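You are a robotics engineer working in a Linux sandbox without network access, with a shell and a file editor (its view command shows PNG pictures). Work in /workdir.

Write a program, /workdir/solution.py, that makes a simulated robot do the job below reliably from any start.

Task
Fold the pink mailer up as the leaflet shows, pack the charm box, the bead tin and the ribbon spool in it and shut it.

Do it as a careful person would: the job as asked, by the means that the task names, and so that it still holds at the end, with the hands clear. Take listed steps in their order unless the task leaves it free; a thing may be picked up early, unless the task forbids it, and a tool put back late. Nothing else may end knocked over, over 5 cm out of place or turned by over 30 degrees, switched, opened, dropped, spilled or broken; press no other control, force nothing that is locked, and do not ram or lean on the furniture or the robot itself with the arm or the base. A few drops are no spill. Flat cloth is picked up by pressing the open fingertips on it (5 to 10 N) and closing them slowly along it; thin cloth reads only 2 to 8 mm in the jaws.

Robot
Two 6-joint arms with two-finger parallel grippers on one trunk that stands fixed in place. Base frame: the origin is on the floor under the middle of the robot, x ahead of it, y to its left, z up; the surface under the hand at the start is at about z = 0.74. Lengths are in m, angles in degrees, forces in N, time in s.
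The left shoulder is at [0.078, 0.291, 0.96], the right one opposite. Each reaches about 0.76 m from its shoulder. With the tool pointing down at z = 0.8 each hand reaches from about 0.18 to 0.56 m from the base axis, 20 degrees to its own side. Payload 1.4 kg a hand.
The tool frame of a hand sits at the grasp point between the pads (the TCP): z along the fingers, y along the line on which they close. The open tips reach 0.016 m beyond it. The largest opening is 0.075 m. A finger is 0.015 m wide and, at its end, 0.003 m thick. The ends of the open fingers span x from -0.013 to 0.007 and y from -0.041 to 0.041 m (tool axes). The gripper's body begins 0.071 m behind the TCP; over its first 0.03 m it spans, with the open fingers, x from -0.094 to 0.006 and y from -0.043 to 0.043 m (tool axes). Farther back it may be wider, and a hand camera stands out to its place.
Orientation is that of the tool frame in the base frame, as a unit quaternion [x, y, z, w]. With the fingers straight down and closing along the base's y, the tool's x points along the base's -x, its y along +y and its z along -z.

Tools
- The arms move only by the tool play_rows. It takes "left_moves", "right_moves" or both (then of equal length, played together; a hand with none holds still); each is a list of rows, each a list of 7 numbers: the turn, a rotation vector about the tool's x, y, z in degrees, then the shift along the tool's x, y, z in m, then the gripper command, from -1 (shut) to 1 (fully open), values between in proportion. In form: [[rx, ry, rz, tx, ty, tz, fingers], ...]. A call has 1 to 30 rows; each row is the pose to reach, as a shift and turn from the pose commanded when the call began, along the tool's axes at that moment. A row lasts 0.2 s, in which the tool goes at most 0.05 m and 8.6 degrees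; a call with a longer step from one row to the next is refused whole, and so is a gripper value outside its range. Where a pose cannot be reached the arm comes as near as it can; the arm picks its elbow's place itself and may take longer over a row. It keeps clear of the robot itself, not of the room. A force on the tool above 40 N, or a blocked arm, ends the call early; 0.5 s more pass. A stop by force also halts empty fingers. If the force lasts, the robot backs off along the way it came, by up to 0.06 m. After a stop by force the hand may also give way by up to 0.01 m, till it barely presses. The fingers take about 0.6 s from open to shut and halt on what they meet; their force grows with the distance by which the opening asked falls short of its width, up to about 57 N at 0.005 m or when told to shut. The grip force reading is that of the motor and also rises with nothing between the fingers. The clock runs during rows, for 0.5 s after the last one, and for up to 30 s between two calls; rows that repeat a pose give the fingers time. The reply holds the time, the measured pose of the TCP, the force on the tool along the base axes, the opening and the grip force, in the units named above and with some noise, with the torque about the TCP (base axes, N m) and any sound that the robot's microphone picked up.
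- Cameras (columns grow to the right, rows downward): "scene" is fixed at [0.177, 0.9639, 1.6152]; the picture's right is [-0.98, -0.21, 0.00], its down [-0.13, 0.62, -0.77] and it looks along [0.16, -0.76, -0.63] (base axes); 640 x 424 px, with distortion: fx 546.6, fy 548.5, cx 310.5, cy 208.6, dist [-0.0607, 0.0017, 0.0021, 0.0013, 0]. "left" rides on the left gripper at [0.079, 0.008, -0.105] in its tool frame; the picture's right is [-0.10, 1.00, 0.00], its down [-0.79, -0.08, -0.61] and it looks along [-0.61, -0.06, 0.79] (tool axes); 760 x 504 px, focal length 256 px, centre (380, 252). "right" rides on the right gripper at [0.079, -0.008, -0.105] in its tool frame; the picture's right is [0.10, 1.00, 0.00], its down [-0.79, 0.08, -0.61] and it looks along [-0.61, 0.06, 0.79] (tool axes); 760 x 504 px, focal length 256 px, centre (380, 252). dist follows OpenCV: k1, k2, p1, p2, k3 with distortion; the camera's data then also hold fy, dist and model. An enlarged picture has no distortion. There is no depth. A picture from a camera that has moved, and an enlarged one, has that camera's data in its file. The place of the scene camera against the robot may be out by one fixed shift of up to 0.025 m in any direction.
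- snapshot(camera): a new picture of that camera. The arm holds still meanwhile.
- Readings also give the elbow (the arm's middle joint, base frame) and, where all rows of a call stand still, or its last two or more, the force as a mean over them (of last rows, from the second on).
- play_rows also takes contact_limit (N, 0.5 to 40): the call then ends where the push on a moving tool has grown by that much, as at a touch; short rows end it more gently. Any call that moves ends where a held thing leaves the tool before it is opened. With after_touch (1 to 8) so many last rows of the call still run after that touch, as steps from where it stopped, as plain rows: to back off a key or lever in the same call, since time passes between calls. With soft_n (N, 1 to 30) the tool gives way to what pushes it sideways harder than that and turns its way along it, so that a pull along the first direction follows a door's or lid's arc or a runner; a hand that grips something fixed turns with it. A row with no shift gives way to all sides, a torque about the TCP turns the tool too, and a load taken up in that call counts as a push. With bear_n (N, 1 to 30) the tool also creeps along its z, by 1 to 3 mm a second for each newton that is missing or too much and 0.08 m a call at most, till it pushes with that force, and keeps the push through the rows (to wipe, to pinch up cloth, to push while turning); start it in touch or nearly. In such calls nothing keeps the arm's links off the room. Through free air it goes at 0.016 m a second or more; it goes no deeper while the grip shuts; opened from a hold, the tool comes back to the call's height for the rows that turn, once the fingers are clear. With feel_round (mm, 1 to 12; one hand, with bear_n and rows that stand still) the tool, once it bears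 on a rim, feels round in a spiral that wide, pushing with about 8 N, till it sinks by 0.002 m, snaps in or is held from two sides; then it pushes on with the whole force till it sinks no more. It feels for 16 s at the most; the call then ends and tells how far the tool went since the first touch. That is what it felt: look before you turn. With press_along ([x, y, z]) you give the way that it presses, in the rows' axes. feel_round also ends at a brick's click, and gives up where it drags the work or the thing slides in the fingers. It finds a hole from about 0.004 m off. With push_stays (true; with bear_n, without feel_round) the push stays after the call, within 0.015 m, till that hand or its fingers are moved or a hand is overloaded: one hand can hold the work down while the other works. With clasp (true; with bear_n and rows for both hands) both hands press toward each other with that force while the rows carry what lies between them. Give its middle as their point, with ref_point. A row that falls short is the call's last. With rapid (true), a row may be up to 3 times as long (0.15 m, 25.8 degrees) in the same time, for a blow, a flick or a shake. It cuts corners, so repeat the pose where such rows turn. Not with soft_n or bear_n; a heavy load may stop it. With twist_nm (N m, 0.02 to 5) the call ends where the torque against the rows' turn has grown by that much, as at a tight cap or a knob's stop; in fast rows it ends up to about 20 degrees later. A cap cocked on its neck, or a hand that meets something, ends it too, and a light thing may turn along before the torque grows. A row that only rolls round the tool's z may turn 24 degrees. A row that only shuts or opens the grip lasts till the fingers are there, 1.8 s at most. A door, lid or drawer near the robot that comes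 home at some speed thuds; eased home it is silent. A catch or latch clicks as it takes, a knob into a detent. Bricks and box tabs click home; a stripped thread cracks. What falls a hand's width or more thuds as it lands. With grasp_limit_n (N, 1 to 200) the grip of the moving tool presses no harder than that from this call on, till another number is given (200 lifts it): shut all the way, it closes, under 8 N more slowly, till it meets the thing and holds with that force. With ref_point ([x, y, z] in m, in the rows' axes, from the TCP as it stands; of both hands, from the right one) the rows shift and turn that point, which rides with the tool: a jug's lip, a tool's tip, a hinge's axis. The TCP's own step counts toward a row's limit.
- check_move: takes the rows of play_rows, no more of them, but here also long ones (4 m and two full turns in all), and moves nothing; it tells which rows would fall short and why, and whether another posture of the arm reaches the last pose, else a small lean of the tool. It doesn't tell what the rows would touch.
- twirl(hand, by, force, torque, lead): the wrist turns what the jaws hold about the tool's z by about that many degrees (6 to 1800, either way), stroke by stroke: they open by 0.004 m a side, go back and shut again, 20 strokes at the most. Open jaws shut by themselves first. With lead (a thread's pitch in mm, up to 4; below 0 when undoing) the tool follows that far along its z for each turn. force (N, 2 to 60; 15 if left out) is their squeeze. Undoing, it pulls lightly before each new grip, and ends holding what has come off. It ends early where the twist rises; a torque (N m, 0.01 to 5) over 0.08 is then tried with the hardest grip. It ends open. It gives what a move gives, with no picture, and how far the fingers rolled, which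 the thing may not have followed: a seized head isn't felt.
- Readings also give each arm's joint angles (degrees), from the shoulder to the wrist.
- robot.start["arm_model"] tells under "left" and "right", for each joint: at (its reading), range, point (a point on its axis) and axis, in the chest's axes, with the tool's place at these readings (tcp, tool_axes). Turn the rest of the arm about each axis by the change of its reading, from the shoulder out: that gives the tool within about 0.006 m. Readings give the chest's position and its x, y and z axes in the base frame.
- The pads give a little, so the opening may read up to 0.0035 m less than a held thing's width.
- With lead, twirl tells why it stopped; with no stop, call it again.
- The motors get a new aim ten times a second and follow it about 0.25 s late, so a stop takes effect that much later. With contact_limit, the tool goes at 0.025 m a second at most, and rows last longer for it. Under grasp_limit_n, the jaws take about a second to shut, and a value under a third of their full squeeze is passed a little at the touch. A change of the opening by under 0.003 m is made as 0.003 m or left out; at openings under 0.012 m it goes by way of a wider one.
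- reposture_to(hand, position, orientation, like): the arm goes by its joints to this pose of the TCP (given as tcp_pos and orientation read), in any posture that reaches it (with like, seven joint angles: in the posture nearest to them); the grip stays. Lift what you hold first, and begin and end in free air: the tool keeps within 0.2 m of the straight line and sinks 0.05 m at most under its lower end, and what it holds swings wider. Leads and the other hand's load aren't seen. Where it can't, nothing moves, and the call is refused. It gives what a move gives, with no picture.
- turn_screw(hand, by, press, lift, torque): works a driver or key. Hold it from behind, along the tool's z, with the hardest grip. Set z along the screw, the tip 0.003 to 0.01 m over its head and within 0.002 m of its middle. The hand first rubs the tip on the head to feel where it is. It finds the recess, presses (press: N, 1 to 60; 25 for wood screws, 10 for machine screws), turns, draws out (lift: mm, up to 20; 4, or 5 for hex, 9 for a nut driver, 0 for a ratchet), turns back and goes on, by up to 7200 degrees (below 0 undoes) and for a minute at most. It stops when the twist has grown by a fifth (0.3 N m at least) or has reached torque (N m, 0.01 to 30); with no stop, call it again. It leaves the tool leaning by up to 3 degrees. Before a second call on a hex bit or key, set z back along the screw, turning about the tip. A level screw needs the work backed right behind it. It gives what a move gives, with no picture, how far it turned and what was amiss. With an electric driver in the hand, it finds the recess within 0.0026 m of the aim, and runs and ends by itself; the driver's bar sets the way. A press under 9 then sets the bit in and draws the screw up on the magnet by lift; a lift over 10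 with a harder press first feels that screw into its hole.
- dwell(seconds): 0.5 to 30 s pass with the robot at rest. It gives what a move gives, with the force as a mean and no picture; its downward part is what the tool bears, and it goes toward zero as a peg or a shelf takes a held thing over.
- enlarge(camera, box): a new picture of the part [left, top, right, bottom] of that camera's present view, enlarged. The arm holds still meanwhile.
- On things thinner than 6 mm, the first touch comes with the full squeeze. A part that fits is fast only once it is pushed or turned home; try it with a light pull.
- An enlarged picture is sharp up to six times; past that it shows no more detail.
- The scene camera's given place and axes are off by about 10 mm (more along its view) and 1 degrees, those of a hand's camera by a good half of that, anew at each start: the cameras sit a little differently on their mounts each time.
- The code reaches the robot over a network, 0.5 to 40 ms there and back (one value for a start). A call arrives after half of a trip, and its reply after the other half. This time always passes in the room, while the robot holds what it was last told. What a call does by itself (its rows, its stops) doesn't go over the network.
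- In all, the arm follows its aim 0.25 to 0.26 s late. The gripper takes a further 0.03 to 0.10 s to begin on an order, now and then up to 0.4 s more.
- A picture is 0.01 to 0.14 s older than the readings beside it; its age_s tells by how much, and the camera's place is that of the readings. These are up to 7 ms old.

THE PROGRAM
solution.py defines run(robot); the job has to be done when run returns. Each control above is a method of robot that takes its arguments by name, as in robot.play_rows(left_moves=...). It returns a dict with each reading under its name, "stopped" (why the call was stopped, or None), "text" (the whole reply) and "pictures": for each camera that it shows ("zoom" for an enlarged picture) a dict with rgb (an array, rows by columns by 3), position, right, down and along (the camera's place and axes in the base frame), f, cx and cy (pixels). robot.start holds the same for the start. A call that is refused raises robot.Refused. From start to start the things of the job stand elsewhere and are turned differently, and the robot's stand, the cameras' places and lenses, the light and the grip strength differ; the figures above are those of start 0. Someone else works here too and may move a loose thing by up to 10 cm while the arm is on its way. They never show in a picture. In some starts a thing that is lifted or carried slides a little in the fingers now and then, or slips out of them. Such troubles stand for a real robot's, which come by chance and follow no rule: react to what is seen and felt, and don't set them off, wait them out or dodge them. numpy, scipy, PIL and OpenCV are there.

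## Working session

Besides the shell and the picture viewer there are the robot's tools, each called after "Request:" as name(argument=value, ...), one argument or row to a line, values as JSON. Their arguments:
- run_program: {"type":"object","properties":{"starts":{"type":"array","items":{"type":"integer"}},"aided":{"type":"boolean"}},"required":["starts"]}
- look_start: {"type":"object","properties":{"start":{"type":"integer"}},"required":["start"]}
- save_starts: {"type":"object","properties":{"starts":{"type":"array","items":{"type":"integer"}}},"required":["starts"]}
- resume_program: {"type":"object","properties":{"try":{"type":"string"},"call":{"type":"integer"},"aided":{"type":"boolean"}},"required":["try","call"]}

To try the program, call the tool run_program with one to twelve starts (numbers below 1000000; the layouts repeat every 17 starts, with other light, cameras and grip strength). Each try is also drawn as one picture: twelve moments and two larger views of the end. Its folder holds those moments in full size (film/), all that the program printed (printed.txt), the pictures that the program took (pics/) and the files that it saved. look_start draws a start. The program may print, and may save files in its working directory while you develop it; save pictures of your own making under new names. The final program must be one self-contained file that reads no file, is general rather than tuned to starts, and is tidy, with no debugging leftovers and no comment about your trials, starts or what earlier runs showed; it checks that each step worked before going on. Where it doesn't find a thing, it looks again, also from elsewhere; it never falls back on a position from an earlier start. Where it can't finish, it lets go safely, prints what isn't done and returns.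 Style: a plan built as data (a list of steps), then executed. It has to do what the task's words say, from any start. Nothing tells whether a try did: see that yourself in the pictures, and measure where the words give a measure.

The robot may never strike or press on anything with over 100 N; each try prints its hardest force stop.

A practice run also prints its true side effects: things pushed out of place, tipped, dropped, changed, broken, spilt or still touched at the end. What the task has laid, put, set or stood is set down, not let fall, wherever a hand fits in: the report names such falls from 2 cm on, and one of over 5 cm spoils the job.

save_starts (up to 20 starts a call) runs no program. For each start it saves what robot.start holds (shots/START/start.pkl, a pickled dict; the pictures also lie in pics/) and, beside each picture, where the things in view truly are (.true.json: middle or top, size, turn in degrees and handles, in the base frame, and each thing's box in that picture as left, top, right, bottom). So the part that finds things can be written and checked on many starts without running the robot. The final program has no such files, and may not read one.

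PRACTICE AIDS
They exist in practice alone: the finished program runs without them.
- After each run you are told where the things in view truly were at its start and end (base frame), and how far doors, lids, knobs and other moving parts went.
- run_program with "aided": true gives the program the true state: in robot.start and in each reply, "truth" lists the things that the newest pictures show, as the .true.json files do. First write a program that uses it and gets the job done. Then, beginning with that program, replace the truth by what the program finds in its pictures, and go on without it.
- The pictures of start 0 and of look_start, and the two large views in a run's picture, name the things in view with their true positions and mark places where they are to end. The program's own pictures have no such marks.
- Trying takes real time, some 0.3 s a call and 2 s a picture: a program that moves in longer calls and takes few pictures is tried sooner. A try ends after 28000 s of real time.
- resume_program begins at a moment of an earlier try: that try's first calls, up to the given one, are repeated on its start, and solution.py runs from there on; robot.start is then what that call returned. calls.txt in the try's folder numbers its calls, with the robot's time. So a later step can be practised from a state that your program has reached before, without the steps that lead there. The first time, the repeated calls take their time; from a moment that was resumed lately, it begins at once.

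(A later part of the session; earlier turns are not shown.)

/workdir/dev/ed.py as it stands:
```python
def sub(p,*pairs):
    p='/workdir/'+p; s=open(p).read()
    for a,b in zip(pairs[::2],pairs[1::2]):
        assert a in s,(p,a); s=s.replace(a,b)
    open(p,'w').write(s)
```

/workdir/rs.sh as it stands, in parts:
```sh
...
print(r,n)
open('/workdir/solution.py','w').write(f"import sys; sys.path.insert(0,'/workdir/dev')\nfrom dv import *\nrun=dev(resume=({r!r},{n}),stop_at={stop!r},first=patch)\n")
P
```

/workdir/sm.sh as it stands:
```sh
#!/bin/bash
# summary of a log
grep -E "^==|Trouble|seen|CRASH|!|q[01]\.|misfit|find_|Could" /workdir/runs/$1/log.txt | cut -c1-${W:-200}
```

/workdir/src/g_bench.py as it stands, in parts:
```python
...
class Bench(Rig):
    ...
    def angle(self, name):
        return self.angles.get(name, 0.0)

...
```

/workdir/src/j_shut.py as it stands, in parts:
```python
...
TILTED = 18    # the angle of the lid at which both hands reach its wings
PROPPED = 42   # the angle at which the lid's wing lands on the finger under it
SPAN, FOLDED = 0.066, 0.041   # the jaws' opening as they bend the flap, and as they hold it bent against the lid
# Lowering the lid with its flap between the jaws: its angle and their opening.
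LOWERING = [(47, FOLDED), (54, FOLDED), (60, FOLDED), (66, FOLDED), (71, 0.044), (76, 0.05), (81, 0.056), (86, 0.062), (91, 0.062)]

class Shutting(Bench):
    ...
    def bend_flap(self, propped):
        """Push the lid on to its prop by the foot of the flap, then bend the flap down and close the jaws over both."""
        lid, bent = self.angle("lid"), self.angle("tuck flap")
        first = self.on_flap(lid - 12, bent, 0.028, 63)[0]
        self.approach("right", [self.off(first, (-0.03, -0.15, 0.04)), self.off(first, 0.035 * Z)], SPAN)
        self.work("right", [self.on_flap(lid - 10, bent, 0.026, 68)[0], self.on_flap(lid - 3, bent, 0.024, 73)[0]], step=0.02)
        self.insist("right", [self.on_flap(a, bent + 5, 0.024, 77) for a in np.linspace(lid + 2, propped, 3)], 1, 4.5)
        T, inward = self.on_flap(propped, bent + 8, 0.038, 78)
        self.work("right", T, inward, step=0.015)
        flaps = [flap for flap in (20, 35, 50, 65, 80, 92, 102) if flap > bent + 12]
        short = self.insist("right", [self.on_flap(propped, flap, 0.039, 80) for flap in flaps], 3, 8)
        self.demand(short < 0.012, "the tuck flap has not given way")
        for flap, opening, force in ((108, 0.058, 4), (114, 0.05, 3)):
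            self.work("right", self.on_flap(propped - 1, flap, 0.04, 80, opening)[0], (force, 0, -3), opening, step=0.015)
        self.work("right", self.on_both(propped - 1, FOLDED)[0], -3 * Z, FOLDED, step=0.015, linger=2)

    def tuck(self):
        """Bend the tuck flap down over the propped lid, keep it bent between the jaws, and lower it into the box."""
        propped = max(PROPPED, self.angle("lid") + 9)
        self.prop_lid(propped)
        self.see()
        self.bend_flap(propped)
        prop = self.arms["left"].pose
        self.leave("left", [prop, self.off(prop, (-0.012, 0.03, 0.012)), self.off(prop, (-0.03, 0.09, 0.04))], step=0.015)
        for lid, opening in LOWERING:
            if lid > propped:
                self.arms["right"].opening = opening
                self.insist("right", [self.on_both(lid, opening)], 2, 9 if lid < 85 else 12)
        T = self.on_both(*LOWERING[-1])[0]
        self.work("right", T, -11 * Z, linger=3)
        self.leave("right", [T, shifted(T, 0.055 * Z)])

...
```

```bash
cd /workdir; cat > tl.sh <<'E'
#!/bin/bash
# tl.sh run 'from words' n
awk -v w="$2" 'index($0,w){p=1} p' runs/$1*/log.txt | sed 's/ t0 / /; s/  */ /g' | cut -c1-${4:-150} | head -${3:-60}
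E
chmod +x tl.sh; ./tl.sh 095_start20 "fold_wings:55"
```

```text
921 fold_wings:55 l[-37 191 133] e[1 2 -1] f[-0 0.1 -0.3] w20.0 r[-40 -190 132] e[3 -3 2] f[-0.2 -0.5 0.7] w20.0 |1,-1,-1 
 seen (0.468,-0.090,-11.4) LID=32 TF=-10 LLW=87 RLW=84 q0.96 1s ERR -1.3,1.0,0.3 
== tuck the flap in #1 call 925 t=855
927 prop_lid:65 l[-55 144 99] e[0 1 1] f[0.2 0.1 0.5] w0.0 r[-114 -388 215] e[1 -2 -1] f[-0 -0.2 -1.5] w20.0 |1,-1,-0 LID=30 TF=-8
930 prop_lid:66 l[-30 66 74] e[-1 -2 -1] f[0.8 -0.7 0.4] w0.0 |1,-1,-0 
932 prop_lid:67 l[-26 65 65] e[0 -2 3] f[0.5 -0.9 -2.6] w0.0 |5,-3,-1 
934 prop_lid:68 l[-27 65 60] e[2 -1 6] f[-0 -0.2 -12.3] w0.0 |5,-3,-1 LIW=93 LWT=87
936 tuck:105 r[27 -185 277] e[0 2 4] f[-0.4 -0.2 1.2] w20.0 |5,-3,-1 
 seen (0.471,-0.090,-12.4) LID=31 TF=-9 LLW=87 RLW=83 q0.92 0s ERR -2.9,3.5,0.0 LIW=6 LWT=-7
939 bend_flap:89 r[49 28 246] e[0 2 3] f[-0.7 -0.4 0.9] w65.8 |3,-4,-0 
941 bend_flap:90 r[32 31 195] e[0 -1 1] f[-0.3 -0 0.3] w65.8 |3,-4,-0 TF=-5
943 bend_flap:91 r[19 32 187] e[2 -2 1] f[-0.8 -0.2 -0.1] w65.8 |3,-4,-0 LIW=90 LWT=91 LID=34
945 bend_flap:91 r[11 29 177] e[0 1 5] f[-0.6 0.1 0.1] w65.8 |3,-4,-0 RLW=88 LID=39 LLW=87
947 bend_flap:91 r[5 29 172] e[-3 1 3] f[-1.1 -0 0.2] w65.8 |3,-4,-0 LID=42
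949 bend_flap:93 r[-5 29 181] e[-3 1 3] f[-1.4 -0.4 0.9] w65.8 |3,-4,-0 
951 bend_flap:95 r[-15 30 172] e[-2 0 1] f[-1.8 -0.3 -2.1] w65.5 |3,-4,-0 LIW=86 LWT=95 LID=45 TF=6
953 bend_flap:95 r[-18 29 168] e[-3 0 -4] f[-0.6 0.2 -3.7] w65.5 |3,-4,-0 TF=15
955 bend_flap:95 r[-20 29 162] e[-3 1 -8] f[0.6 0.4 -5.8] w65.8 |3,-4,-0 TF=25
957 bend_flap:95 r[-21 29 161] e[-2 1 -7] f[0.6 0.2 -7.3] w65.5 |3,-4,-0 
959 bend_flap:95 r[-22 29 158] e[-1 1 -4] f[0.5 0.1 -8.1] w65.5 |3,-4,-0 TF=30
961 bend_flap:95 r[-20 28 140] e[-1 2 3] f[2 0.1 -6.1] w65.8 |3,-4,-0 TF=59
963 bend_flap:95 r[-16 28 132] e[-1 1 2] f[2.8 0.2 -4.2] w66.0 |3,-4,-0 TF=77
965 bend_flap:95 r[-12 28 126] e[-1 1 1] f[3.1 0.3 -2.8] w66.0 |3,-4,-0 TF=91
967 bend_flap:95 r[-7 29 123] e[0 1 0] f[3.2 0.4 -2.6] w66.0 |3,-4,-0 TF=100
969 bend_flap:98 r[-7 29 121] e[0 1 -1] f[4.2 0.6 -3.6] w58.2 |3,-4,-0 TF=105
971 bend_flap:98 r[-9 28 114] e[1 2 4] f[2.5 -0.1 -1] w50.6 |3,-4,-0 LID=47 TF=112
973 bend_flap:99 r[-11 28 111] e[4 2 3] f[0.7 -0.1 -2.6] w39.3 |3,-4,-0 TF=122
975 tuck:108 l[-61 151 98] e[0 2 1] f[-0.1 0.7 0.6] w0.0 |3,-3,-0 
977 tuck:112 r[-16 28 104] e[5 2 3] f[1.1 0.2 -2.6] w39.3 |3,-3,-0 LID=52
979 tuck:112 r[-21 27 95] e[5 3 4] f[0.9 0.2 -1.6] w39.3 |3,-3,-0 LID=59
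981 tuck:112 r[-24 27 87] e[5 2 4] f[1.1 0.2 -1.8] w39.3 |3,-3,-0 LID=64
983 tuck:112 r[-25 27 79] e[4 2 3] f[1 0.3 -1.7] w39.3 |4,-3,0 LID=69
985 tuck:112 r[-29 28 80] e[2 1 -2] f[1.1 0.7 -3.8] w42.3 |5,-3,0 TF=111
987 tuck:112 r[-32 29 74] e[-1 0 2] f[-0.4 0.2 -3.8] w50.6 |6,-3,-0 LID=75 TF=102
989 tuck:112 r[-36 30 72] e[-3 0 0] f[-0.9 0.1 -3.7] w56.6 |6,-3,-0 LID=78 TF=100
991 tuck:112 r[-39 29 70] e[-4 0 -1] f[-1 0.1 -3.3] w61.6 |5,-3,0 LID=82 TF=97
993 tuck:112 r[-39 30 66] e[-4 0 -1] f[-0.6 0.5 -3.9] w61.6 |5,-3,0 FW=89 LID=88 TF=92
995 tuck:114 r[-40 29 60] e[-3 0 5] f[-0.8 0.2 -9.7] w61.6 |5,-3,0 LID=91 TF=88 LLW=89
997 tuck:115 r[-44 30 118] e[1 0 2] f[-0.2 -0.1 0.8] w61.6 |5,-3,-0 
 seen (0.474,-0.092,-12.1) LID=93 TF=82 q0.98 1s ERR -1.4,2.0,0.2 LIW=13 LWT=-13 RLW=-6 TF=-6
The mailer is folded, packed and shut.
```

```bash
cd /workdir; python3 - <<'E'
import sys; sys.path.insert(0,'/workdir/dev')
from ed import sub
sub('src/j_shut.py','PROPPED = 42 ','PROPPED = 45 ','self.angle("lid") + 9)','self.angle("lid") + 11)','np.linspace(lid + 2, propped, 3)','np.linspace(lid + 2, propped - 1, 3)',
 'bent + 8, 0.038, 78','bent + 6, 0.039, 78','flap, 0.039, 80) for','flap, 0.04, 80) for','LOWERING = [(47, FOLDED), (54','LOWERING = [(49, FOLDED), (54')
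E
./tl.sh 094_start28 "== roll the left" 46 190
```

```text
== roll the left side wall over and lock it #1 call 599 t=594
601 hold_side:221 r[-28 -92 94] e[1 1 1] f[0.3 0 -0.1] w35.4 l[-51 524 213] e[6 -1 1] f[0.7 -0.5 1.8] w40.3 |-1,-1,-0 
604 hold_side:222 r[0 -92 30] e[0 2 0] f[0.4 0.2 -0.7] w35.4 |-1,-1,-0 
606 hold_side:223 r[0 -92 30] e[0 1 0] f[0.5 0.1 -1.3] w8.8 |-1,-2,-0 
608 hold_side:224 r[0 -91 30] e[0 1 0] f[0.5 0 -7.1] w8.8 |-1,-2,-0 
610 fold_side:241 l[-61 149 277] e[-1 0 1] f[0.1 -0.2 -0.2] w40.3 |-1,-2,-0 
 seen (0.358,-0.193,4.2) FW=91 BW=91 LID=-24 LFE=103 LBE=101 q0.98 0s ERR -0.4,-1.6,0.4 
613 raise_side:263 l[20 249 25] e[5 -1 5] f[-0.9 2.1 2] w0.0 |1,2,-1 
615 raise_side:264 r[0 -90 31] e[1 -1 3] f[-0.5 -0.2 4.1] w8.8 |-1,2,-1 t8 
617 raise_side:265 l[25 211 10] e[0 -1 4] f[-0.9 1.9 1.6] w0.0 |-1,2,-1 t8 
619 raise_side:266 r[3 -88 30] e[-2 2 0] f[0.5 0.1 -1.2] w8.8 |2,2,-0 LOW=7 LWT=3 LIW=3
621 raise_side:267 r[2 -87 30] e[-1 1 0] f[0.1 0.1 -6.2] w8.8 |2,2,-0 
623 raise_side:270 l[7 107 96] e[-2 -1 3] f[-0.6 -0.2 1.1] w0.0 |2,2,-0 LOW=82 LWT=6 LIW=5
625 fold_side:249 l[20 122 86] e[6 -9 13] f[-0.1 -0.2 1.2] w0.0 |11,6,-6 LOW=75 LWT=4 LIW=3
627 fold_side:249 r[1 -90 30] e[0 4 0] f[-0.1 0.7 -5.9] w8.8 |1,-1,0 
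629 roll_side:281 l[1 121 80] e[5 5 -1] f[-0.3 0.9 2.3] w34.0 |1,-1,0 |81.0 3.6 3.0 91.1 88.1 tab 106.5,134.6
631 roll_side:283 l[3 101 75] e[4 3 3] f[0.1 -3.3 -0.8] w33.8 |1,-1,0 |90.7 11.8 7.8 91.1 88.1 tab 68.8,131.4
633 roll_side:283 l[-1 106 61] e[7 -11 12] f[0.8 -6.3 -5.8] w33.8 |1,-1,0 |90.7 6.7 0.8 91.1 88.1 tab 82.5,134.8
635 roll_side:283 l[-2 106 59] e[8 -15 6] f[3.4 -10.9 -14.2] w33.8 |1,-1,0 |90.9 7.9 0.8 91.1 88.1 tab 80.6,134.5
637 roll_side:283 l[-3 106 59] e[9 -16 -2] f[5.3 -12.4 -21.6] w33.8 |1,-1,0 |91.0 9.3 0.8 91.1 88.1 tab 78.6,134.2
639 roll_side:283 l[2 106 64] e[4 -20 2] f[3.4 -9.1 -8.7] w33.6 |2,-4,-1 |91.0 8.3 0.8 91.1 88.1 tab 79.8,134.4
641 roll_side:286 l[3 107 71] e[-3 -35 -6] f[1.5 -8.6 -7.6] w44.9 |3,-6,-1 |91.0 13.8 4.2 91.1 88.1 tab 69.6,131.8
643 roll_side:286 l[2 105 72] e[-3 -33 -28] f[2.5 -8.5 -14.5] w44.8 |3,-6,-1 |91.0 21.0 4.3 91.1 88.1 tab 61.2,128.4
645 roll_side:286 l[1 110 46] e[-1 -34 -16] f[1.5 -7.1 -12] w36.8 |3,-6,-1 |91.0 24.8 5.9 91.1 88.1 tab 55.5,125.2
647 roll_side:286 l[2 111 44] e[-2 -35 -22] f[1.9 -6.6 -10.1] w36.8 |3,-6,-1 |91.0 26.2 4.6 91.1 88.1 tab 55.3,125.1
649 roll_side:286 l[2 110 44] e[-3 -31 -21] f[1.7 -6.2 -8.1] w33.1 |3,-6,-1 |91.0 25.7 4.5 91.1 88.1 tab 55.9,125.5
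651 roll_side:286 l[3 107 43] e[-3 -26 -20] f[2 -5.9 -8.7] w27.5 |3,-6,-1 |91.0 24.3 5.0 91.1 88.1 tab 56.9,126.1
653 latch_side:296 l[3 106 42] e[-4 -22 -17] f[1.3 -4.8 -6.8] w23.0 |3,-6,-1 |91.0 23.5 4.9 91.1 88.1 tab 57.9,126.6
655 latch_side:296 l[4 103 40] e[-4 -17 -15] f[1 -4.1 -6.2] w17.5 |3,-6,-1 |90.9 22.4 5.2 91.1 88.1 tab 59.0,127.2
657 stroke:309 l[3 102 40] e[-4 -14 -14] f[1.2 -3.8 -6.1] w14.2 |3,-6,-1 |90.9 21.2 5.9 91.1 88.1 tab 59.6,127.5
659 stroke:310 l[4 102 36] e[-4 -12 -11] f[0.7 -3.1 -4.8] w9.8 |3,-6,-1 |90.9 21.0 5.8 91.1 88.1 tab 59.9,127.7
661 stroke:311 l[-1 111 17] e[1 -21 -1] f[-0 -2.8 -4.5] w9.8 |3,-6,-1 |90.9 23.6 5.1 91.1 88.1 tab 57.8,126.5
663 stroke:312 l[0 114 19] e[0 -24 0] f[0.2 -3.7 -1.3] w14.3 |3,-6,-1 |90.9 24.1 5.1 91.1 88.1 tab 57.3,126.2
665 stroke:309 l[1 114 23] e[-2 -26 2] f[-0.2 -3.4 0.1] w14.4 |3,-6,-1 |90.9 21.9 6.0 91.1 88.1 tab 58.8,127.0
667 stroke:310 l[0 110 24] e[0 -20 2] f[0.4 -3.4 -1.9] w10.1 |3,-6,-1 |90.9 21.6 6.4 91.1 88.1 tab 58.7,127.0
669 stroke:311 l[-2 111 19] e[1 -20 -2] f[0.6 -3.3 -5.8] w10.1 |3,-6,-1 |90.9 22.8 5.6 91.1 88.1 tab 58.2,126.7
671 stroke:312 l[-1 113 20] e[0 -23 -1] f[0.2 -3.4 -1.1] w13.6 |3,-6,-1 |90.9 23.8 4.9 91.1 88.1 tab 57.8,126.5
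673 stroke:309 l[0 114 22] e[-1 -26 4] f[-0.4 -3.1 0.8] w13.7 |3,-6,-1 |90.9 22.3 5.4 91.1 88.1 tab 58.9,127.1
675 stroke:310 l[-1 110 22] e[0 -20 4] f[-0.5 -2.4 0.9] w9.2 |3,-6,-1 |90.9 20.9 5.6 91.1 88.1 tab 60.3,127.8
677 stroke:311 l[-3 110 18] e[3 -20 -1] f[0.6 -3 -5.1] w9.0 |3,-6,-1 |90.9 22.8 5.6 91.1 88.1 tab 58.2,126.7
679 stroke:312 l[-2 113 20] e[1 -23 -1] f[0.3 -3.4 -1.2] w14.5 |3,-6,-1 |90.9 23.9 5.0 91.1 88.1 tab 57.6,126.4
681 stroke:309 l[0 114 23] e[0 -26 3] f[-0.2 -3 0.4] w14.6 |3,-6,-1 |90.9 22.4 5.9 91.1 88.1 tab 58.3,126.8
683 stroke:310 l[-2 109 23] e[1 -19 2] f[0.3 -2.9 -1.2] w8.9 |3,-6,-1 |90.9 21.4 6.2 91.1 88.1 tab 59.1,127.2
685 stroke:311 l[-5 111 17] e[4 -21 0] f[0.5 -2.9 -4.9] w8.8 |3,-6,-1 |90.9 23.4 5.6 91.1 88.1 tab 57.5,126.4
687 stroke:312 l[-4 114 18] e[3 -24 1] f[0.5 -3.4 -1.1] w14.3 |3,-6,-1 |90.9 25.0 4.1 91.1 88.1 tab 57.3,126.2
689 stroke:309 l[-2 116 21] e[2 -28 5] f[-0.4 -3 0.9] w14.4 |3,-6,-1 |90.9 22.1 5.4 91.1 88.1 tab 59.1,127.2
```

```bash
cd /workdir; ./tl.sh 094_start33 "== roll the left" 40 190; ./sm.sh 094_start33 | tail -32 | cut -c1-200
```

```text
== roll the left side wall over and lock it #1 call 493 t=507
495 hold_side:221 r[-28 -91 93] e[1 1 2] f[-0.2 0 1.3] w34.9 l[-45 525 215] e[2 2 -1] f[0.1 0.2 -1.4] w40.3 |1,0,0 
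498 hold_side:222 r[-3 -91 28] e[3 0 2] f[-0.7 -0.1 2.7] w34.9 |1,0,0 
500 hold_side:223 r[-2 -91 28] e[2 0 2] f[-0.6 -0.2 2.4] w9.0 |1,-1,0 
502 hold_side:224 r[-3 -91 28] e[3 1 2] f[-0.4 -0.1 -3.6] w9.0 |1,-1,0 
504 fold_side:241 l[-73 138 275] e[-2 2 4] f[-0.1 0.7 1.6] w40.3 |1,-1,0 
 seen (0.359,-0.193,4.1) FW=92 BW=87 LID=-18 LFE=102 LBE=103 q0.99 0s ERR -1.9,-0.1,-0.1 
507 raise_side:263 l[20 249 26] e[5 -1 4] f[-0.7 1.5 1.7] w0.0 |2,0,0 
509 raise_side:264 r[-3 -94 31] e[3 0 3] f[-0.5 -0.1 3.9] w9.0 |1,-1,0 t8 
511 raise_side:265 l[25 212 10] e[0 -2 4] f[-0.8 1.2 1.1] w0.0 |1,-2,0 t8 
513 raise_side:266 r[-2 -92 28] e[3 3 2] f[-0.1 0.4 1.3] w9.0 |2,-3,-0 LOW=6 LWT=3 LIW=3
515 raise_side:267 r[-3 -92 27] e[4 3 3] f[-0.3 0.5 -4] w9.0 |2,-3,-0 
517 raise_side:270 l[8 105 99] e[-3 1 0] f[-1.4 1.2 2.2] w0.0 |3,-4,-0 LOW=79 LWT=6 LIW=5
519 fold_side:249 l[21 122 85] e[6 -9 14] f[-1 1.3 2.6] w0.0 |10,2,-5 LOW=72 LWT=4 LIW=3
521 fold_side:249 r[-4 -95 27] e[4 5 3] f[-0.5 0.8 -3.5] w9.0 |0,-5,0 
523 roll_side:281 l[1 122 78] e[5 5 1] f[-0.5 1.2 2.7] w33.9 |1,-5,0 |78.0 3.7 3.1 88.5 88.0 tab 113.2,133.8
525 roll_side:283 l[1 99 76] e[5 5 2] f[-0 -2.4 -0.7] w33.9 |1,-5,0 |90.7 9.2 6.0 88.5 88.0 tab 73.8,132.9
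527 roll_side:283 l[-1 103 60] e[7 -8 13] f[0.1 -4.4 -3.7] w33.9 |1,-5,0 |90.7 5.3 1.2 88.5 88.0 tab 83.8,135.0
529 roll_side:283 l[-1 103 59] e[8 -12 6] f[2.8 -9.2 -12.9] w33.9 |1,-5,0 |90.9 7.4 1.2 88.5 88.0 tab 80.7,134.5
531 roll_side:283 l[-2 103 58] e[8 -14 -1] f[4.8 -11 -21.4] w33.9 |1,-5,0 |91.0 8.4 1.2 88.5 88.0 tab 79.3,134.3
533 roll_side:283 l[0 102 64] e[6 -17 2] f[2.8 -7.3 -7.2] w33.6 |1,-6,-0 |91.0 8.4 1.3 88.5 88.0 tab 79.2,134.3
535 roll_side:286 l[2 104 70] e[-2 -32 -4] f[0.8 -7 -5.4] w45.1 |2,-9,-1 |91.0 12.9 3.6 88.5 88.0 tab 71.3,132.3
537 roll_side:286 l[1 102 72] e[-1 -30 -28] f[2.7 -7.9 -14.6] w44.8 |2,-9,-1 |91.0 20.7 3.8 88.5 88.0 tab 62.1,128.8
539 roll_side:286 l[0 106 47] e[0 -30 -17] f[1.8 -6.5 -12.8] w37.1 |2,-9,-1 |91.0 19.9 10.2 88.5 88.0 tab 56.6,125.8
541 roll_side:286 l[1 109 43] e[-1 -33 -20] f[2 -6 -10.3] w37.1 |2,-9,-1 |91.0 24.9 5.6 88.5 88.0 tab 55.7,125.4
543 roll_side:286 l[2 107 41] e[-3 -30 -18] f[1.6 -5.6 -7.6] w33.6 |2,-9,-1 |91.0 24.9 5.1 88.5 88.0 tab 56.2,125.6
545 roll_side:286 l[2 105 40] e[-2 -24 -18] f[1.8 -5.1 -7.9] w27.8 |2,-9,-1 |91.0 23.1 5.9 88.5 88.0 tab 57.3,126.3
547 latch_side:296 l[3 102 39] e[-3 -19 -14] f[0.7 -3.7 -5.3] w22.4 |2,-10,-1 |90.9 21.4 6.4 88.5 88.0 tab 58.9,127.1
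549 latch_side:296 l[4 100 39] e[-4 -14 -14] f[1.2 -3.6 -6.7] w18.2 |2,-10,-1 |90.9 20.6 6.7 88.5 88.0 tab 59.5,127.4
551 stroke:309 l[4 99 36] e[-4 -12 -10] f[0.6 -2.8 -4.2] w13.8 |2,-10,-1 |90.9 20.3 6.4 88.5 88.0 tab 60.1,127.7
553 stroke:310 l[4 98 35] e[-4 -9 -9] f[0.5 -2.4 -4] w10.6 |2,-10,-1 |90.9 19.7 6.7 88.5 88.0 tab 60.5,127.9
555 stroke:311 l[0 107 18] e[0 -17 -1] f[0.2 -2.7 -5.2] w10.6 |2,-9,-1 |90.9 22.5 5.1 88.5 88.0 tab 59.0,127.2
557 stroke:312 l[0 109 18] e[0 -20 1] f[-0 -2.9 -0.7] w14.1 |2,-10,-1 |90.9 23.1 5.0 88.5 88.0 tab 58.4,126.9
559 stroke:309 l[1 111 22] e[-2 -23 4] f[-0.4 -2.8 0.6] w14.1 |2,-10,-1 |90.9 19.4 4.9 88.5 88.0 tab 62.6,129.0
561 stroke:310 l[0 106 21] e[-1 -16 5] f[-0.6 -2.1 1] w9.9 |2,-10,-1 |90.8 18.7 5.6 88.5 88.0 tab 62.9,129.0
563 stroke:311 l[-1 106 17] e[1 -16 0] f[0.1 -2.4 -4.4] w9.9 |2,-10,-1 |90.9 21.6 6.0 88.5 88.0 tab 59.1,127.2
565 stroke:312 l[-1 109 18] e[1 -19 1] f[-0.1 -2.6 0.1] w14.4 |2,-10,-1 |90.9 22.8 5.3 88.5 88.0 tab 58.5,126.9
567 stroke:309 l[0 110 23] e[0 -22 3] f[-0 -2.9 -0.3] w14.7 |2,-10,-1 |90.9 18.9 5.4 88.5 88.0 tab 62.7,129.0
569 stroke:310 l[0 104 23] e[0 -14 3] f[-0.3 -2 -0.2] w9.0 |2,-10,-1 |90.8 19.5 6.0 88.5 88.0 tab 61.6,128.4
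571 stroke:311 l[-2 106 16] e[2 -16 1] f[0 -2.1 -4.1] w8.6 |2,-10,-1 |90.8 22.0 6.1 88.5 88.0 tab 58.8,127.0
  seen (0.374,-0.191,-8.9) FW=83 BW=64 LID=-22 LFE=-10 LBE=-8 RFE=-10 RBE=101 q0.92 0s ERR -0.0,-0.2,-0.2 
  seen (0.374,-0.190,-8.3) FW=84 BW=63 LID=-21 LFE=-9 LBE=-8 RFE=102 RBE=100 q0.89 0s ERR -1.8,0.3,-0.1 
== fold the left ears in #1 call 313 t=335
  seen (0.350,-0.196,-3.5) FW=85 BW=62 LID=-19 LFE=-10 LBE=-8 RFE=101 RBE=99 q0.92 0s ERR -3.2,-0.4,-0.3 
  seen (0.349,-0.196,-3.3) FW=86 BW=63 LID=-19 LFE=-11 LBE=101 RFE=101 RBE=99 q0.90 0s ERR -3.7,-0.3,-0.1 
  seen (0.351,-0.196,-3.4) FW=86 BW=63 LID=-20 LFE=103 LBE=101 RFE=102 RBE=101 q0.97 1s ERR -3.3,-0.0,-0.1 
== stand both walls upright #1 call 360 t=398
  seen (0.350,-0.196,-3.6) FW=96 BW=63 LID=-19 LFE=102 LBE=103 RFE=100 RBE=101 q0.96 0s ERR -3.6,-1.1,-0.0 
  seen (0.361,-0.192,4.0) FW=91 BW=80 LID=-18 LFE=102 LBE=103 RFE=100 RBE=101 q0.99 1s ERR -1.8,0.2,-0.4 
== roll the right side wall over and lock it #1 call 395 t=433
  seen (0.364,-0.192,4.4) FW=91 BW=89 LID=-20 LFE=102 LBE=103 RFE=101 RBE=102 q0.99 0s ERR -0.3,1.1,-0.2 
    ! 447 stopped in row 3 (right hand): the held thing left the tool; the commanded pose is now the measured one
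    ! 453 stopped in row 2 (right hand): the held thing left the tool; the commanded pose is now the measured one
    ! 457 stopped in row 3 (right hand): the held thing left the tool; the commanded pose is now the measured one
    ! 477 heard: click, click
  seen (0.359,-0.192,4.0) FW=91 BW=87 LID=-19 LFE=102 LBE=103 q0.99 1s ERR -1.2,-0.1,-0.3 
== roll the left side wall over and lock it #1 call 493 t=507
  seen (0.359,-0.193,4.1) FW=92 BW=87 LID=-18 LFE=102 LBE=103 q0.99 0s ERR -1.9,-0.1,-0.1 
  seen (0.365,-0.236,3.8) FW=92 BW=87 LID=-19 LFE=94 LBE=97 LOW=57 LIW=-4 q0.94 2s ERR -2.0,0.6,-0.1 LOW=-21 LWT=-13 LFE=-7 LIW=-6
  seen (0.365,-0.237,3.8) FW=92 BW=87 LID=-19 LFE=101 LBE=98 LOW=54 LWT=6 q0.95 2s ERR -1.4,0.2,-0.2 LOW=-25
== roll the left side wall over and lock it #2 call 703 t=661
  seen (0.364,-0.237,3.7) FW=92 BW=87 LID=-19 LFE=101 LBE=101 LOW=54 LWT=6 q0.94 0s ERR -3.2,-1.0,0.0 LOW=-25
  seen (0.365,-0.182,-2.3) FW=94 BW=87 LID=-18 LFE=83 LBE=88 LOW=21 LWT=-8 q0.90 2s ERR -2.1,0.4,-0.2 LOW=7 LWT=-16 LBE=5
== roll the left side wall over and lock it #3 call 901 t=812
  seen (0.364,-0.179,-2.4) FW=95 BW=86 LID=-17 LFE=83 LBE=88 LOW=19 LWT=-8 q0.98 0s ERR -3.5,-1.1,0.3 LOW=5 LWT=-16 LBE=5
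  seen (0.369,-0.182,-1.3) FW=84 BW=89 LID=-18 LFE=60 LBE=85 LWT=-31 LIW=48 q0.97 2s ERR -2.0,0.5,-0.2 FW=-6 LWT=-39 LFE=35 LBE=6 LIW=48
== roll the left side wall over and lock it #4 call 1099 t=960
  seen (0.369,-0.178,-1.3) FW=85 BW=89 LID=-18 LFE=59 LBE=86 LWT=-31 LIW=48 q0.98 0s ERR -2.8,-0.9,-0.2 FW=-6 LWT=-39 LFE=34 LBE=6 LIW=48
    ! 1141 stopped in row 5 (left hand): the force on the tool passed its limit at 123 N (the readings are from after the stop); the commanded pose is now the measured one
Trouble as it went to roll the left side wall over and lock it: stopped in row 5 (left hand): the force on the tool passed its limit at 123 N (the readings are from after the stop); the commanded pose
  seen (0.367,-0.187,-1.5) FW=85 BW=89 LID=-18 LFE=37 LBE=86 LOW=-7 LWT=-33 LIW=86 q0.98 2s ERR -1.7,-0.3,-0.2 LOW=-10 FW=-6 LWT=-42 LFE=8 LBE=6 LIW=87
Could not roll the left side wall over and lock it. Not done: roll the left side wall over and lock it; pack the charm box; pack the bead tin; pack the ribbon spool; fold the lid's wings in; tuck the 
```

```bash
cd /workdir; for r in runs/094_*; do echo "${r:9} $(grep -E '^ *[0-9]+ roll_side:28[13] +l' $r/log.txt | head -5 | sed -E 's/^ *[0-9]+ roll_side:28[13] +l//; s/ f\[[^]]*\] w[0-9.]*//; s/ t[0-9]+ \|/ /; s/ [0-9.]+ [0-9.]+ tab.*//; s/  */ /g' | awk '{ if(NR>1){$7=""} ; print}' | tr '\n' ';')"; done; echo; for r in runs/094_*; do echo "${r:9} $(grep -E '^ *[0-9]+ roll_side:28[13] +r' $r/log.txt | head -5 | sed -E 's/^ *[0-9]+ roll_side:28[13] +r//; s/ f\[[^]]*\] w[0-9.]*//; s/ t[0-9]+ \|/ /; s/ [0-9.]+ [0-9.]+ tab.*//; s/  */ /g' | awk '{ if(NR>1){$7=""} ; print}' | tr '\n' ';')"; done
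```

```text
start19 [3 122 78] e[3 4 1] |2,-4,-1 78.4 4.0 3.1;[4 98 76] e[2 5 2]  90.7 12.3 8.2;[3 90 70] e[3 5 3]  90.7 36.4 11.2;[2 84 58] e[4 7 7]  90.6 76.6 9.9;[2 86 51] e[5 4 7]  90.6 95.6 10.6;
start20 [3 119 80] e[3 7 -1] |2,-3,-0 80.9 3.9 3.1;[3 98 78] e[3 6 1]  90.7 13.7 9.4;[3 89 71] e[3 6 2]  90.7 38.1 11.4;[3 83 58] e[4 8 7]  90.6 75.4 10.6;[2 85 51] e[4 5 7]  90.6 94.4 10.7;
start22 [3 122 80] e[4 5 -1] |1,-3,-0 79.3 3.6 3.0;[2 98 78] e[4 6 0]  90.7 12.0 8.5;[2 89 72] e[4 6 1]  90.7 34.9 11.5;[2 83 60] e[4 7 5]  90.7 69.9 10.7;[2 85 51] e[5 5 7]  90.3 94.0 11.7;
start23 [1 121 79] e[5 5 0] |2,-2,-0 80.8 3.7 3.1;[2 100 76] e[4 4 2]  90.7 13.2 9.0;[2 91 70] e[5 4 3]  90.7 37.6 11.1;[1 86 55] e[5 5 10]  90.6 85.6 9.7;[0 87 50] e[7 3 7]  90.6 95.8 11.8;
start25 [2 120 80] e[4 6 -1] |-1,-2,-1 81.7 4.1 3.2;[3 99 77] e[3 5 1]  90.7 15.1 10.3;[3 90 70] e[4 5 3]  90.7 41.7 11.4;[2 85 56] e[4 5 9]  90.4 83.8 9.7;[2 87 51] e[5 2 7]  90.7 95.9 12.5;
start26 [3 121 80] e[3 5 -1] |-1,-1,-0 80.3 3.8 3.2;[2 98 77] e[4 5 2]  90.7 13.9 9.7;[2 90 70] e[4 5 3]  90.7 36.7 11.4;[1 85 58] e[5 6 7]  90.6 74.9 10.3;[1 86 50] e[5 3 7]  90.7 95.4 10.8;
start27 [2 122 78] e[4 5 1] |3,-3,-1 79.7 3.7 3.1;[2 99 76] e[4 5 2]  90.6 12.9 8.8;[1 89 69] e[5 6 4]  90.7 40.2 11.0;[1 84 57] e[6 6 8]  90.6 78.6 9.8;[0 86 50] e[6 4 7]  90.6 95.6 11.0;
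start28 [1 121 80] e[5 5 -1] |1,-1,0 81.0 3.6 3.0;[3 101 75] e[4 3 3]  90.7 11.8 7.8;[-1 106 61] e[7 -11 12]  90.7 6.7 0.8;[-2 106 59] e[8 -15 6]  90.9 7.9 0.8;[-3 106 59] e[9 -16 -2]  91.0 9.3 0.8;
start29 [1 122 78] e[6 5 1] |3,-2,0 80.2 3.7 3.1;[2 100 77] e[4 4 2]  90.7 12.3 8.4;[1 91 70] e[5 5 3]  90.7 37.1 11.2;[1 85 57] e[5 6 8]  90.6 78.2 10.0;[0 86 51] e[6 4 7]  90.7 95.0 10.5;
start30 [1 121 78] e[5 5 1] |2,-4,-0 79.4 4.2 3.1;[2 100 76] e[4 4 2]  90.7 11.4 7.3;[1 90 70] e[5 5 3]  90.7 34.8 11.1;[1 84 58] e[6 7 7]  90.6 75.3 10.4;[0 86 50] e[7 4 7]  90.6 95.6 10.4;
start32 [1 121 80] e[5 6 -1] |0,-2,-0 80.7 3.7 2.8;[1 99 76] e[5 4 2]  90.7 12.7 8.4;[1 91 70] e[6 4 3]  90.7 37.4 11.2;[0 86 58] e[6 5 7]  90.6 74.6 10.0;[-1 87 51] e[7 3 7]  90.7 95.7 11.1;
start33 [1 122 78] e[5 5 1] |1,-5,0 78.0 3.7 3.1;[1 99 76] e[5 5 2]  90.7 9.2 6.0;[-1 103 60] e[7 -8 13]  90.7 5.3 1.2;[-1 103 59] e[8 -12 6]  90.9 7.4 1.2;[-2 103 58] e[8 -14 -1]  91.0 8.4 1.2;

start19 [5 -120 80] e[2 -6 -1] |-5,-1,-1 82.7 4.0 3.3;[1 -98 79] e[5 -5 0]  90.7 16.2 11.1;[1 -90 73] e[5 -5 0]  90.7 38.2 11.6;[1 -84 61] e[6 -6 5]  90.6 72.2 10.8;[0 -84 52] e[7 -5 6]  90.6 93.5 11.8;
start20 [5 -120 81] e[2 -6 -2] |-2,-1,-0 82.3 4.0 3.4;[1 -99 79] e[6 -5 -1]  90.7 14.8 10.8;[1 -89 72] e[5 -6 1]  90.7 39.0 11.7;[0 -84 61] e[6 -7 4]  90.7 71.3 11.0;[-5 -82 51] e[11 -7 7]  90.6 92.9 12.1;
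start22 [5 -119 81] e[2 -7 -2] |-2,0,-1 83.0 4.1 3.5;[1 -97 78] e[5 -6 0]  90.7 17.0 11.1;[1 -89 72] e[5 -6 1]  90.7 40.2 11.6;[-1 -82 59] e[7 -9 6]  90.7 75.9 10.5;[-7 -81 50] e[13 -9 7]  90.7 93.3 12.5;
start23 [3 -120 80] e[3 -6 -1] |-3,0,-1 81.9 4.2 3.5;[-1 -97 79] e[7 -7 -1]  90.8 14.5 10.7;[-1 -87 73] e[7 -8 0]  90.8 37.6 11.9;[-1 -82 61] e[7 -9 4]  90.7 68.3 11.2;[-4 -82 51] e[11 -8 6]  90.7 91.0 12.6;
start25 [4 -121 80] e[3 -5 -1] |-3,-1,-1 82.3 4.2 3.5;[0 -99 79] e[6 -5 -1]  90.7 15.0 11.0;[0 -90 73] e[7 -6 0]  90.7 37.9 11.8;[0 -84 61] e[7 -7 5]  90.7 71.8 10.9;[-3 -85 51] e[9 -5 7]  90.7 92.3 12.9;
start26 [5 -119 83] e[2 -7 -3] |-0,2,0 81.4 4.3 3.7;[1 -97 80] e[6 -6 -2]  90.6 13.2 9.9;[1 -87 74] e[6 -8 -1]  90.6 34.9 12.2;[0 -81 63] e[7 -9 2]  90.6 64.3 11.6;[-4 -82 51] e[10 -8 6]  90.2 92.4 11.5;
start27 [5 -121 80] e[1 -5 -1] |-2,-1,-1 82.5 4.0 3.4;[1 -100 78] e[5 -4 1]  90.8 14.6 10.2;[1 -91 71] e[5 -4 2]  90.8 40.5 11.4;[1 -86 59] e[5 -5 6]  90.8 75.2 10.3;[-1 -85 52] e[8 -5 6]  90.8 91.0 13.1;
start28 [5 -119 83] e[2 -7 -3] |-5,-1,-0 82.7 4.2 3.6;[2 -98 79] e[5 -6 -1]  90.7 15.8 11.1;[1 -88 73] e[5 -7 0]  90.7 38.9 11.8;[1 -83 63] e[6 -7 2]  90.6 65.6 11.4;[-4 -83 51] e[10 -7 6]  90.6 93.0 11.6;
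start29 [5 -119 80] e[2 -7 -1] |-0,-0,-0 82.9 4.1 3.4;[1 -100 78] e[5 -4 0]  90.7 13.8 9.8;[1 -90 71] e[6 -6 2]  90.7 39.4 11.5;[1 -85 61] e[6 -6 5]  90.7 70.8 10.7;[0 -86 52] e[7 -4 6]  90.7 93.2 11.9;
start30 [4 -119 80] e[3 -7 -1] |-2,-1,-1 81.9 4.1 3.5;[0 -97 77] e[7 -7 1]  90.7 16.5 11.0;[-1 -88 71] e[7 -7 2]  90.7 40.3 11.6;[-1 -83 60] e[8 -7 5]  90.7 73.1 10.5;[-7 -80 50] e[13 -9 8]  90.7 93.6 12.0;
start32 [5 -118 81] e[1 -8 -2] |-3,2,-1 82.0 4.2 3.6;[0 -96 77] e[6 -7 1]  90.7 15.4 10.9;[0 -87 70] e[6 -8 3]  90.7 42.8 11.5;[-2 -82 59] e[8 -9 6]  90.7 74.5 10.1;[-8 -80 50] e[14 -10 8]  90.7 92.3 12.7;
start33 [5 -119 80] e[2 -7 -1] |-2,0,0 82.2 4.1 3.4;[2 -98 78] e[5 -6 0]  90.7 15.1 10.9;[1 -90 73] e[5 -6 0]  90.7 36.2 11.7;[1 -83 61] e[5 -7 4]  90.7 68.7 11.0;[0 -84 51] e[7 -6 7]  90.7 93.0 12.0;
```

```bash
cd /workdir; ./tl.sh 094_start33 "== roll the left side wall over and lock it #4" 34 170 | tail -28;  ./tl.sh 094_start33 "== roll the left side wall over and lock it #2" 24 170 | tail -16
```

```text
1108 hold_side:224 r[-4 -85 31] e[4 -5 -1] f[1.7 -0.5 -9.4] w9.0 |3,5,0 
1110 fold_side:241 l[-86 126 276] e[-2 2 3] f[-0 0.6 1.4] w39.7 |3,5,0 
 seen (0.369,-0.178,-1.3) FW=85 BW=89 LID=-18 LFE=59 LBE=86 LWT=-31 LIW=48 q0.98 0s ERR -2.8,-0.9,-0.2 FW=-6 LWT=-39 LFE=34 LBE=6 LIW=48
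1113 fold_side:244 r[-6 -93 31] e[4 -9 -1] f[1.9 -1 -4.9] w9.0 |2,-2,-0 
1115 fold_side:244 r[-5 -87 31] e[5 -8 -1] f[1.4 -1 -8.4] w9.0 |3,4,0 
1117 catch_side:328 l[-4 167 49] e[4 1 4] f[-0.4 1.7 1.4] w69.8 |2,4,0 |2.5 8.0 -0.7 91.1 90.4 tab 226.2,16.4
1119 catch_side:329 l[1 65 82] e[-1 6 -6] f[-0.1 0 0.1] w69.8 |2,-2,-0 |3.2 8.0 -0.7 91.1 90.4 tab 226.0,18.0
1121 catch_side:331 l[-4 68 74] e[3 6 -2] f[-0.4 1.2 1.4] w69.8 |2,-2,-0 |3.2 7.0 -0.7 91.1 90.4 tab 226.2,16.8
1123 catch_side:332 l[-3 69 74] e[3 6 -2] f[-0.4 1 1.2] w57.6 |2,-2,-0 |3.2 7.0 -0.7 91.1 90.4 tab 226.2,16.8
1125 catch_side:331 l[-5 73 68] e[5 6 0] f[-0.1 0.7 1] w57.6 |2,-2,-0 |3.2 7.0 -0.7 91.1 90.4 tab 226.2,16.8
1127 catch_side:332 l[-5 73 68] e[4 6 0] f[-0 0.6 0.9] w45.8 |2,-2,-0 |3.2 7.0 -0.7 91.1 90.4 tab 226.2,16.8
1129 catch_side:331 l[-4 76 66] e[4 7 -1] f[-0.1 0.8 1] w45.8 |2,-2,-0 |3.2 7.0 -0.7 91.1 90.4 tab 226.2,16.8
1131 catch_side:332 l[-4 76 65] e[4 7 -1] f[-0.1 0.7 0.9] w35.8 |2,-2,-0 |3.2 7.0 -0.7 91.1 90.4 tab 226.2,16.8
1133 catch_side:331 l[-4 80 62] e[3 6 -1] f[-0 0.5 0.9] w35.8 |2,-2,-0 |3.2 7.0 -0.7 91.1 90.4 tab 226.2,16.8
1135 catch_side:332 l[-5 80 61] e[4 6 -1] f[-0.2 0.7 0.7] w25.6 |2,-2,-0 |3.2 7.0 -0.7 91.1 90.4 tab 226.2,16.8
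1137 press_top:321 l[-5 88 43] e[5 -2 4] f[0.3 0.2 -6.6] w25.3 |2,-2,-0 |2.2 7.0 -1.2 91.1 91.2 tab 226.5,13.9
1139 press_top:321 l[-6 89 40] e[6 -3 7] f[0.6 -0.4 -11.2] w25.0 |2,-2,-0 |2.2 7.0 -1.2 91.1 91.2 tab 226.5,13.9
 ! 1141 stopped in row 5 (left hand): the force on the tool passed its limit at 123 N (the readings are from after the stop); the commanded pose is now the measured one
1141 press_top:321 l[-11 109 14] e[0 0 0] f[0 0 0] w25.6 |1,-2,0 |2.2 8.7 -1.0 91.1 91.2 tab 226.2,16.2
Trouble as it went to roll the left side wall over and lock it: stopped in row 5 (left hand): the force on the tool passed its limit at 123 N (the readings are from after
1143 stand_off:188 l[-11 109 14] e[0 0 0] f[-0.1 0.2 0.4] w25.6 |1,-2,0 
1145 stand_off:188 l[-10 105 18] e[-1 4 -4] f[0.4 -0 -0.5] w40.6 |1,-2,0 LOW=1 LFE=42
1147 stand_off:188 l[-36 144 105] e[4 1 3] f[-0.3 1.8 3.2] w40.6 |1,-2,1 LFE=30
1149 stand_off:188 r[-5 -92 31] e[0 0 0] f[0 0 -0.1] w9.0 |1,-2,1 
1151 stand_off:188 r[-5 -92 31] e[0 0 0] f[0 0 -0.1] w23.7 |1,-2,1 
1153 stand_off:188 r[-27 -92 138] e[0 1 0] f[0 -0 -0.1] w23.7 |1,-2,0 LOW=2
 seen (0.367,-0.187,-1.5) FW=85 BW=89 LID=-18 LFE=37 LBE=86 LOW=-7 LWT=-33 LIW=86 q0.98 2s ERR -1.7,-0.3,-0.2 LOW=-10 FW=-6 LWT=-42 LFE=8 LBE=6 LIW=87
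Could not roll the left side wall over and lock it. Not done: roll the left side wall over and lock it; pack the charm box; pack the bead tin; pack the ribbon spool; fold
719 fold_side:244 r[-3 -89 29] e[4 0 1] f[0.6 -0.1 -6.6] w9.0 |-0,2,0 
721 catch_side:328 l[-1 151 90] e[1 1 2] f[-0.3 0.6 0.5] w69.4 |-0,2,0 |28.8 7.4 -0.9 88.6 88.2 tab 206.4,73.0
723 catch_side:329 l[0 64 82] e[0 6 -5] f[-0.7 1.5 0.9] w69.4 |-2,2,1 |38.9 6.8 -1.5 88.6 88.2 tab 193.1,90.7
725 catch_side:331 l[-4 68 73] e[4 7 -1] f[-1.2 2.9 2.6] w69.4 |-2,2,1 |39.0 6.8 -1.5 88.6 88.2 tab 192.9,90.9
727 catch_side:332 l[-5 69 72] e[4 6 0] f[-1.2 2.7 2.5] w57.6 |-1,2,0 |39.0 6.8 -1.5 88.6 88.2 tab 192.9,90.9
729 catch_side:331 l[-5 72 68] e[5 7 0] f[-0.7 1.9 1.8] w57.6 |-1,2,0 |39.0 6.8 -1.5 88.6 88.2 tab 192.9,90.9
731 catch_side:332 l[-5 73 68] e[5 7 0] f[-0.5 1.7 1.5] w45.4 |-1,2,0 |39.0 6.8 -1.5 88.6 88.2 tab 192.9,90.9
733 catch_side:331 l[-5 77 64] e[4 6 0] f[-0.5 1.3 1.4] w45.4 |-1,2,0 |39.0 6.8 -1.5 88.6 88.2 tab 192.9,90.9
735 catch_side:332 l[-5 77 64] e[5 6 1] f[-0.3 1 1] w35.5 |-1,2,0 |39.0 6.8 -1.5 88.6 88.2 tab 192.9,90.9
737 catch_side:331 l[-5 80 61] e[5 6 0] f[-0.5 1.6 1.6] w35.5 |-1,2,0 |39.0 6.8 -1.5 88.6 88.2 tab 192.9,90.9
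739 catch_side:332 l[-5 80 61] e[4 6 0] f[-0.6 1.6 1.6] w25.6 |-1,2,0 |39.0 6.8 -1.5 88.6 88.2 tab 192.9,90.9
741 press_top:321 l[-8 94 31] e[8 -8 15] f[0.2 -0.4 -6.9] w25.9 |-1,2,0 |33.1 6.8 -1.5 88.6 91.2 tab 201.6,80.1
743 press_top:321 l[-10 95 29] e[10 -9 17] f[0 0.3 -9.9] w26.2 |-1,2,0 |33.0 6.8 -1.5 88.6 91.2 tab 201.7,80.0
745 press_top:321 l[-10 95 29] e[10 -9 17] f[0 0.3 -9.9] w26.2 |-1,2,0 |33.0 6.8 -1.5 88.6 91.2 tab 201.7,80.0
747 press_top:322 l[0 85 20] e[0 -3 3] f[-0.4 0.3 1.4] w25.6 |-1,2,0 |38.8 6.8 -1.5 88.6 90.6 tab 193.3,90.5
749 latch_side:296 l[-1 85 21] e[1 -1 4] f[-0.4 0.3 1.4] w22.7 |-1,2,0 |38.8 6.8 -1.5 88.6 90.6 tab 193.3,90.5
```

```bash
cd /workdir; for r in runs/093_* runs/094_*; do echo "${r:5} $(awk '/== roll/{printf " | %s%s:", $4, $NF=="" ? "" : ""} /stroke:31[01] |stroke:30[0-9] /{} /stroke/{n++; if(n%4==0) printf "s"} /press_top/{m++; if(m%4==0) printf "P"} /heard/{ if($0~/click, click/) printf "CC"; else if($0~/click/) printf "C"; else printf "[%s]", $4 } /== pack the charm/{exit}' $r/log.txt | cut -c1-150)"; done; grep -h "press_top" runs/09[34]_start{18,19,21,22,23,24,25,26,27,29,30,31,32,20}/log.txt 2>/dev/null| sed 's/  */ /g' | cut -c1-150 | head -20
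```

```text
093_start18  | right:sssCCs | left:ssCCs
093_start19  | right:sCCs | left: | left: | left: | left:
093_start21  | right:sCCs | left:CCs
093_start22  | right:ssssCCs | left:sCCs
093_start24  | right:CCs | left:sCCs
093_start25  | right:sCCs | left:sCCs
093_start31  | right:ssCCs | left: | left: | left: | left:
093_start32 
094_start19  | right:ssCCs | left:CCs
094_start20  | right:sssCCs | left:sssssPCCs
094_start22  | right:sCCs | left:CCs
094_start23  | right:sssCCs | left:sssCCs
094_start25  | right:ssCCs | left:sssssCCP
094_start26  | right:sCCs | left:sssCCs
094_start27  | right:sCCs | left:CCs
094_start28  | right:sssCCs | left:sssssPssssPssss | left:PsssssPssssPssss | left:PsssssPssssPssss | left:PsssssPssssPssss
094_start29  | right:sCCs | left:CCs
094_start30  | right:sCCs | left:CCs
094_start32  | right:sssCCs | left:sssssPsCCs
094_start33  | right:ssCCs | left:sssssPssssPssss | left:PsssssPssssPssss | left:PsssssPssssPssss | left:
612 press_top:321 l[-5 87 46] e[5 0 1] f[0.9 -1.1 -9.4] w26.4 |-3,-1,-1 t0 |89.6 81.0 98.3 87.1 88.8 tab 85.6,1.7
614 press_top:321 l[-6 88 44] e[6 -2 3] f[0.9 -1 -13.7] w26.7 |-3,-1,-1 t0 |89.6 81.0 98.3 87.1 88.8 tab 85.6,1.7
616 press_top:321 l[-6 88 44] e[6 -2 3] f[0.9 -0.9 -13.3] w26.7 |-3,-1,-1 t0 |89.6 81.0 98.2 87.1 88.9 tab 85.5,1.7
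620 press_top:322 l[2 84 24] e[-2 -2 -1] f[-0.5 0.1 0.5] w25.6 |-2,-1,-1 t0 |89.6 81.0 98.2 88.9 88.9 tab 85.5,1.7
748 press_top:321 l[-7 85 45] e[7 1 2] f[0 1.3 -7] w25.1 |-3,-1,-1 t0 |89.8 69.5 109.3 88.0 88.4 tab 85.4,3.0
750 press_top:321 l[-8 87 43] e[8 0 4] f[0.3 1.1 -10.8] w25.1 |-3,-1,-1 t0 |89.8 69.5 109.3 88.0 88.4 tab 85.4,3.0
752 press_top:321 l[-8 87 43] e[8 0 4] f[0.3 1.1 -10.7] w25.1 |-3,-1,-1 t0 |89.8 69.5 109.2 88.0 88.4 tab 85.3,3.0
754 press_top:322 l[-1 85 20] e[1 -3 3] f[-0 0 0.5] w25.7 |-4,1,-1 t0 |89.9 69.4 109.3 88.0 88.4 tab 85.3,3.0
647 press_top:321 l[-5 85 46] e[5 1 1] f[-0 1 -7.6] w26.2 |0,-2,-1 t0 |89.8 69.6 108.5 87.7 88.9 tab 84.6,3.0
649 press_top:321 l[-7 86 43] e[7 0 3] f[0.3 0.6 -11.9] w26.5 |0,-2,-1 t0 |89.8 69.6 108.5 87.7 88.9 tab 84.6,3.0
651 press_top:321 l[-7 86 43] e[7 0 3] f[0.3 0.6 -11.8] w26.7 |0,-2,-1 t0 |89.8 69.6 108.5 87.7 88.9 tab 84.6,3.0
655 press_top:322 l[1 84 24] e[-1 -2 -1] f[-0.1 0 -0] w25.5 |0,-2,-1 t0 |89.8 69.6 108.3 87.7 88.9 tab 84.4,3.0
```

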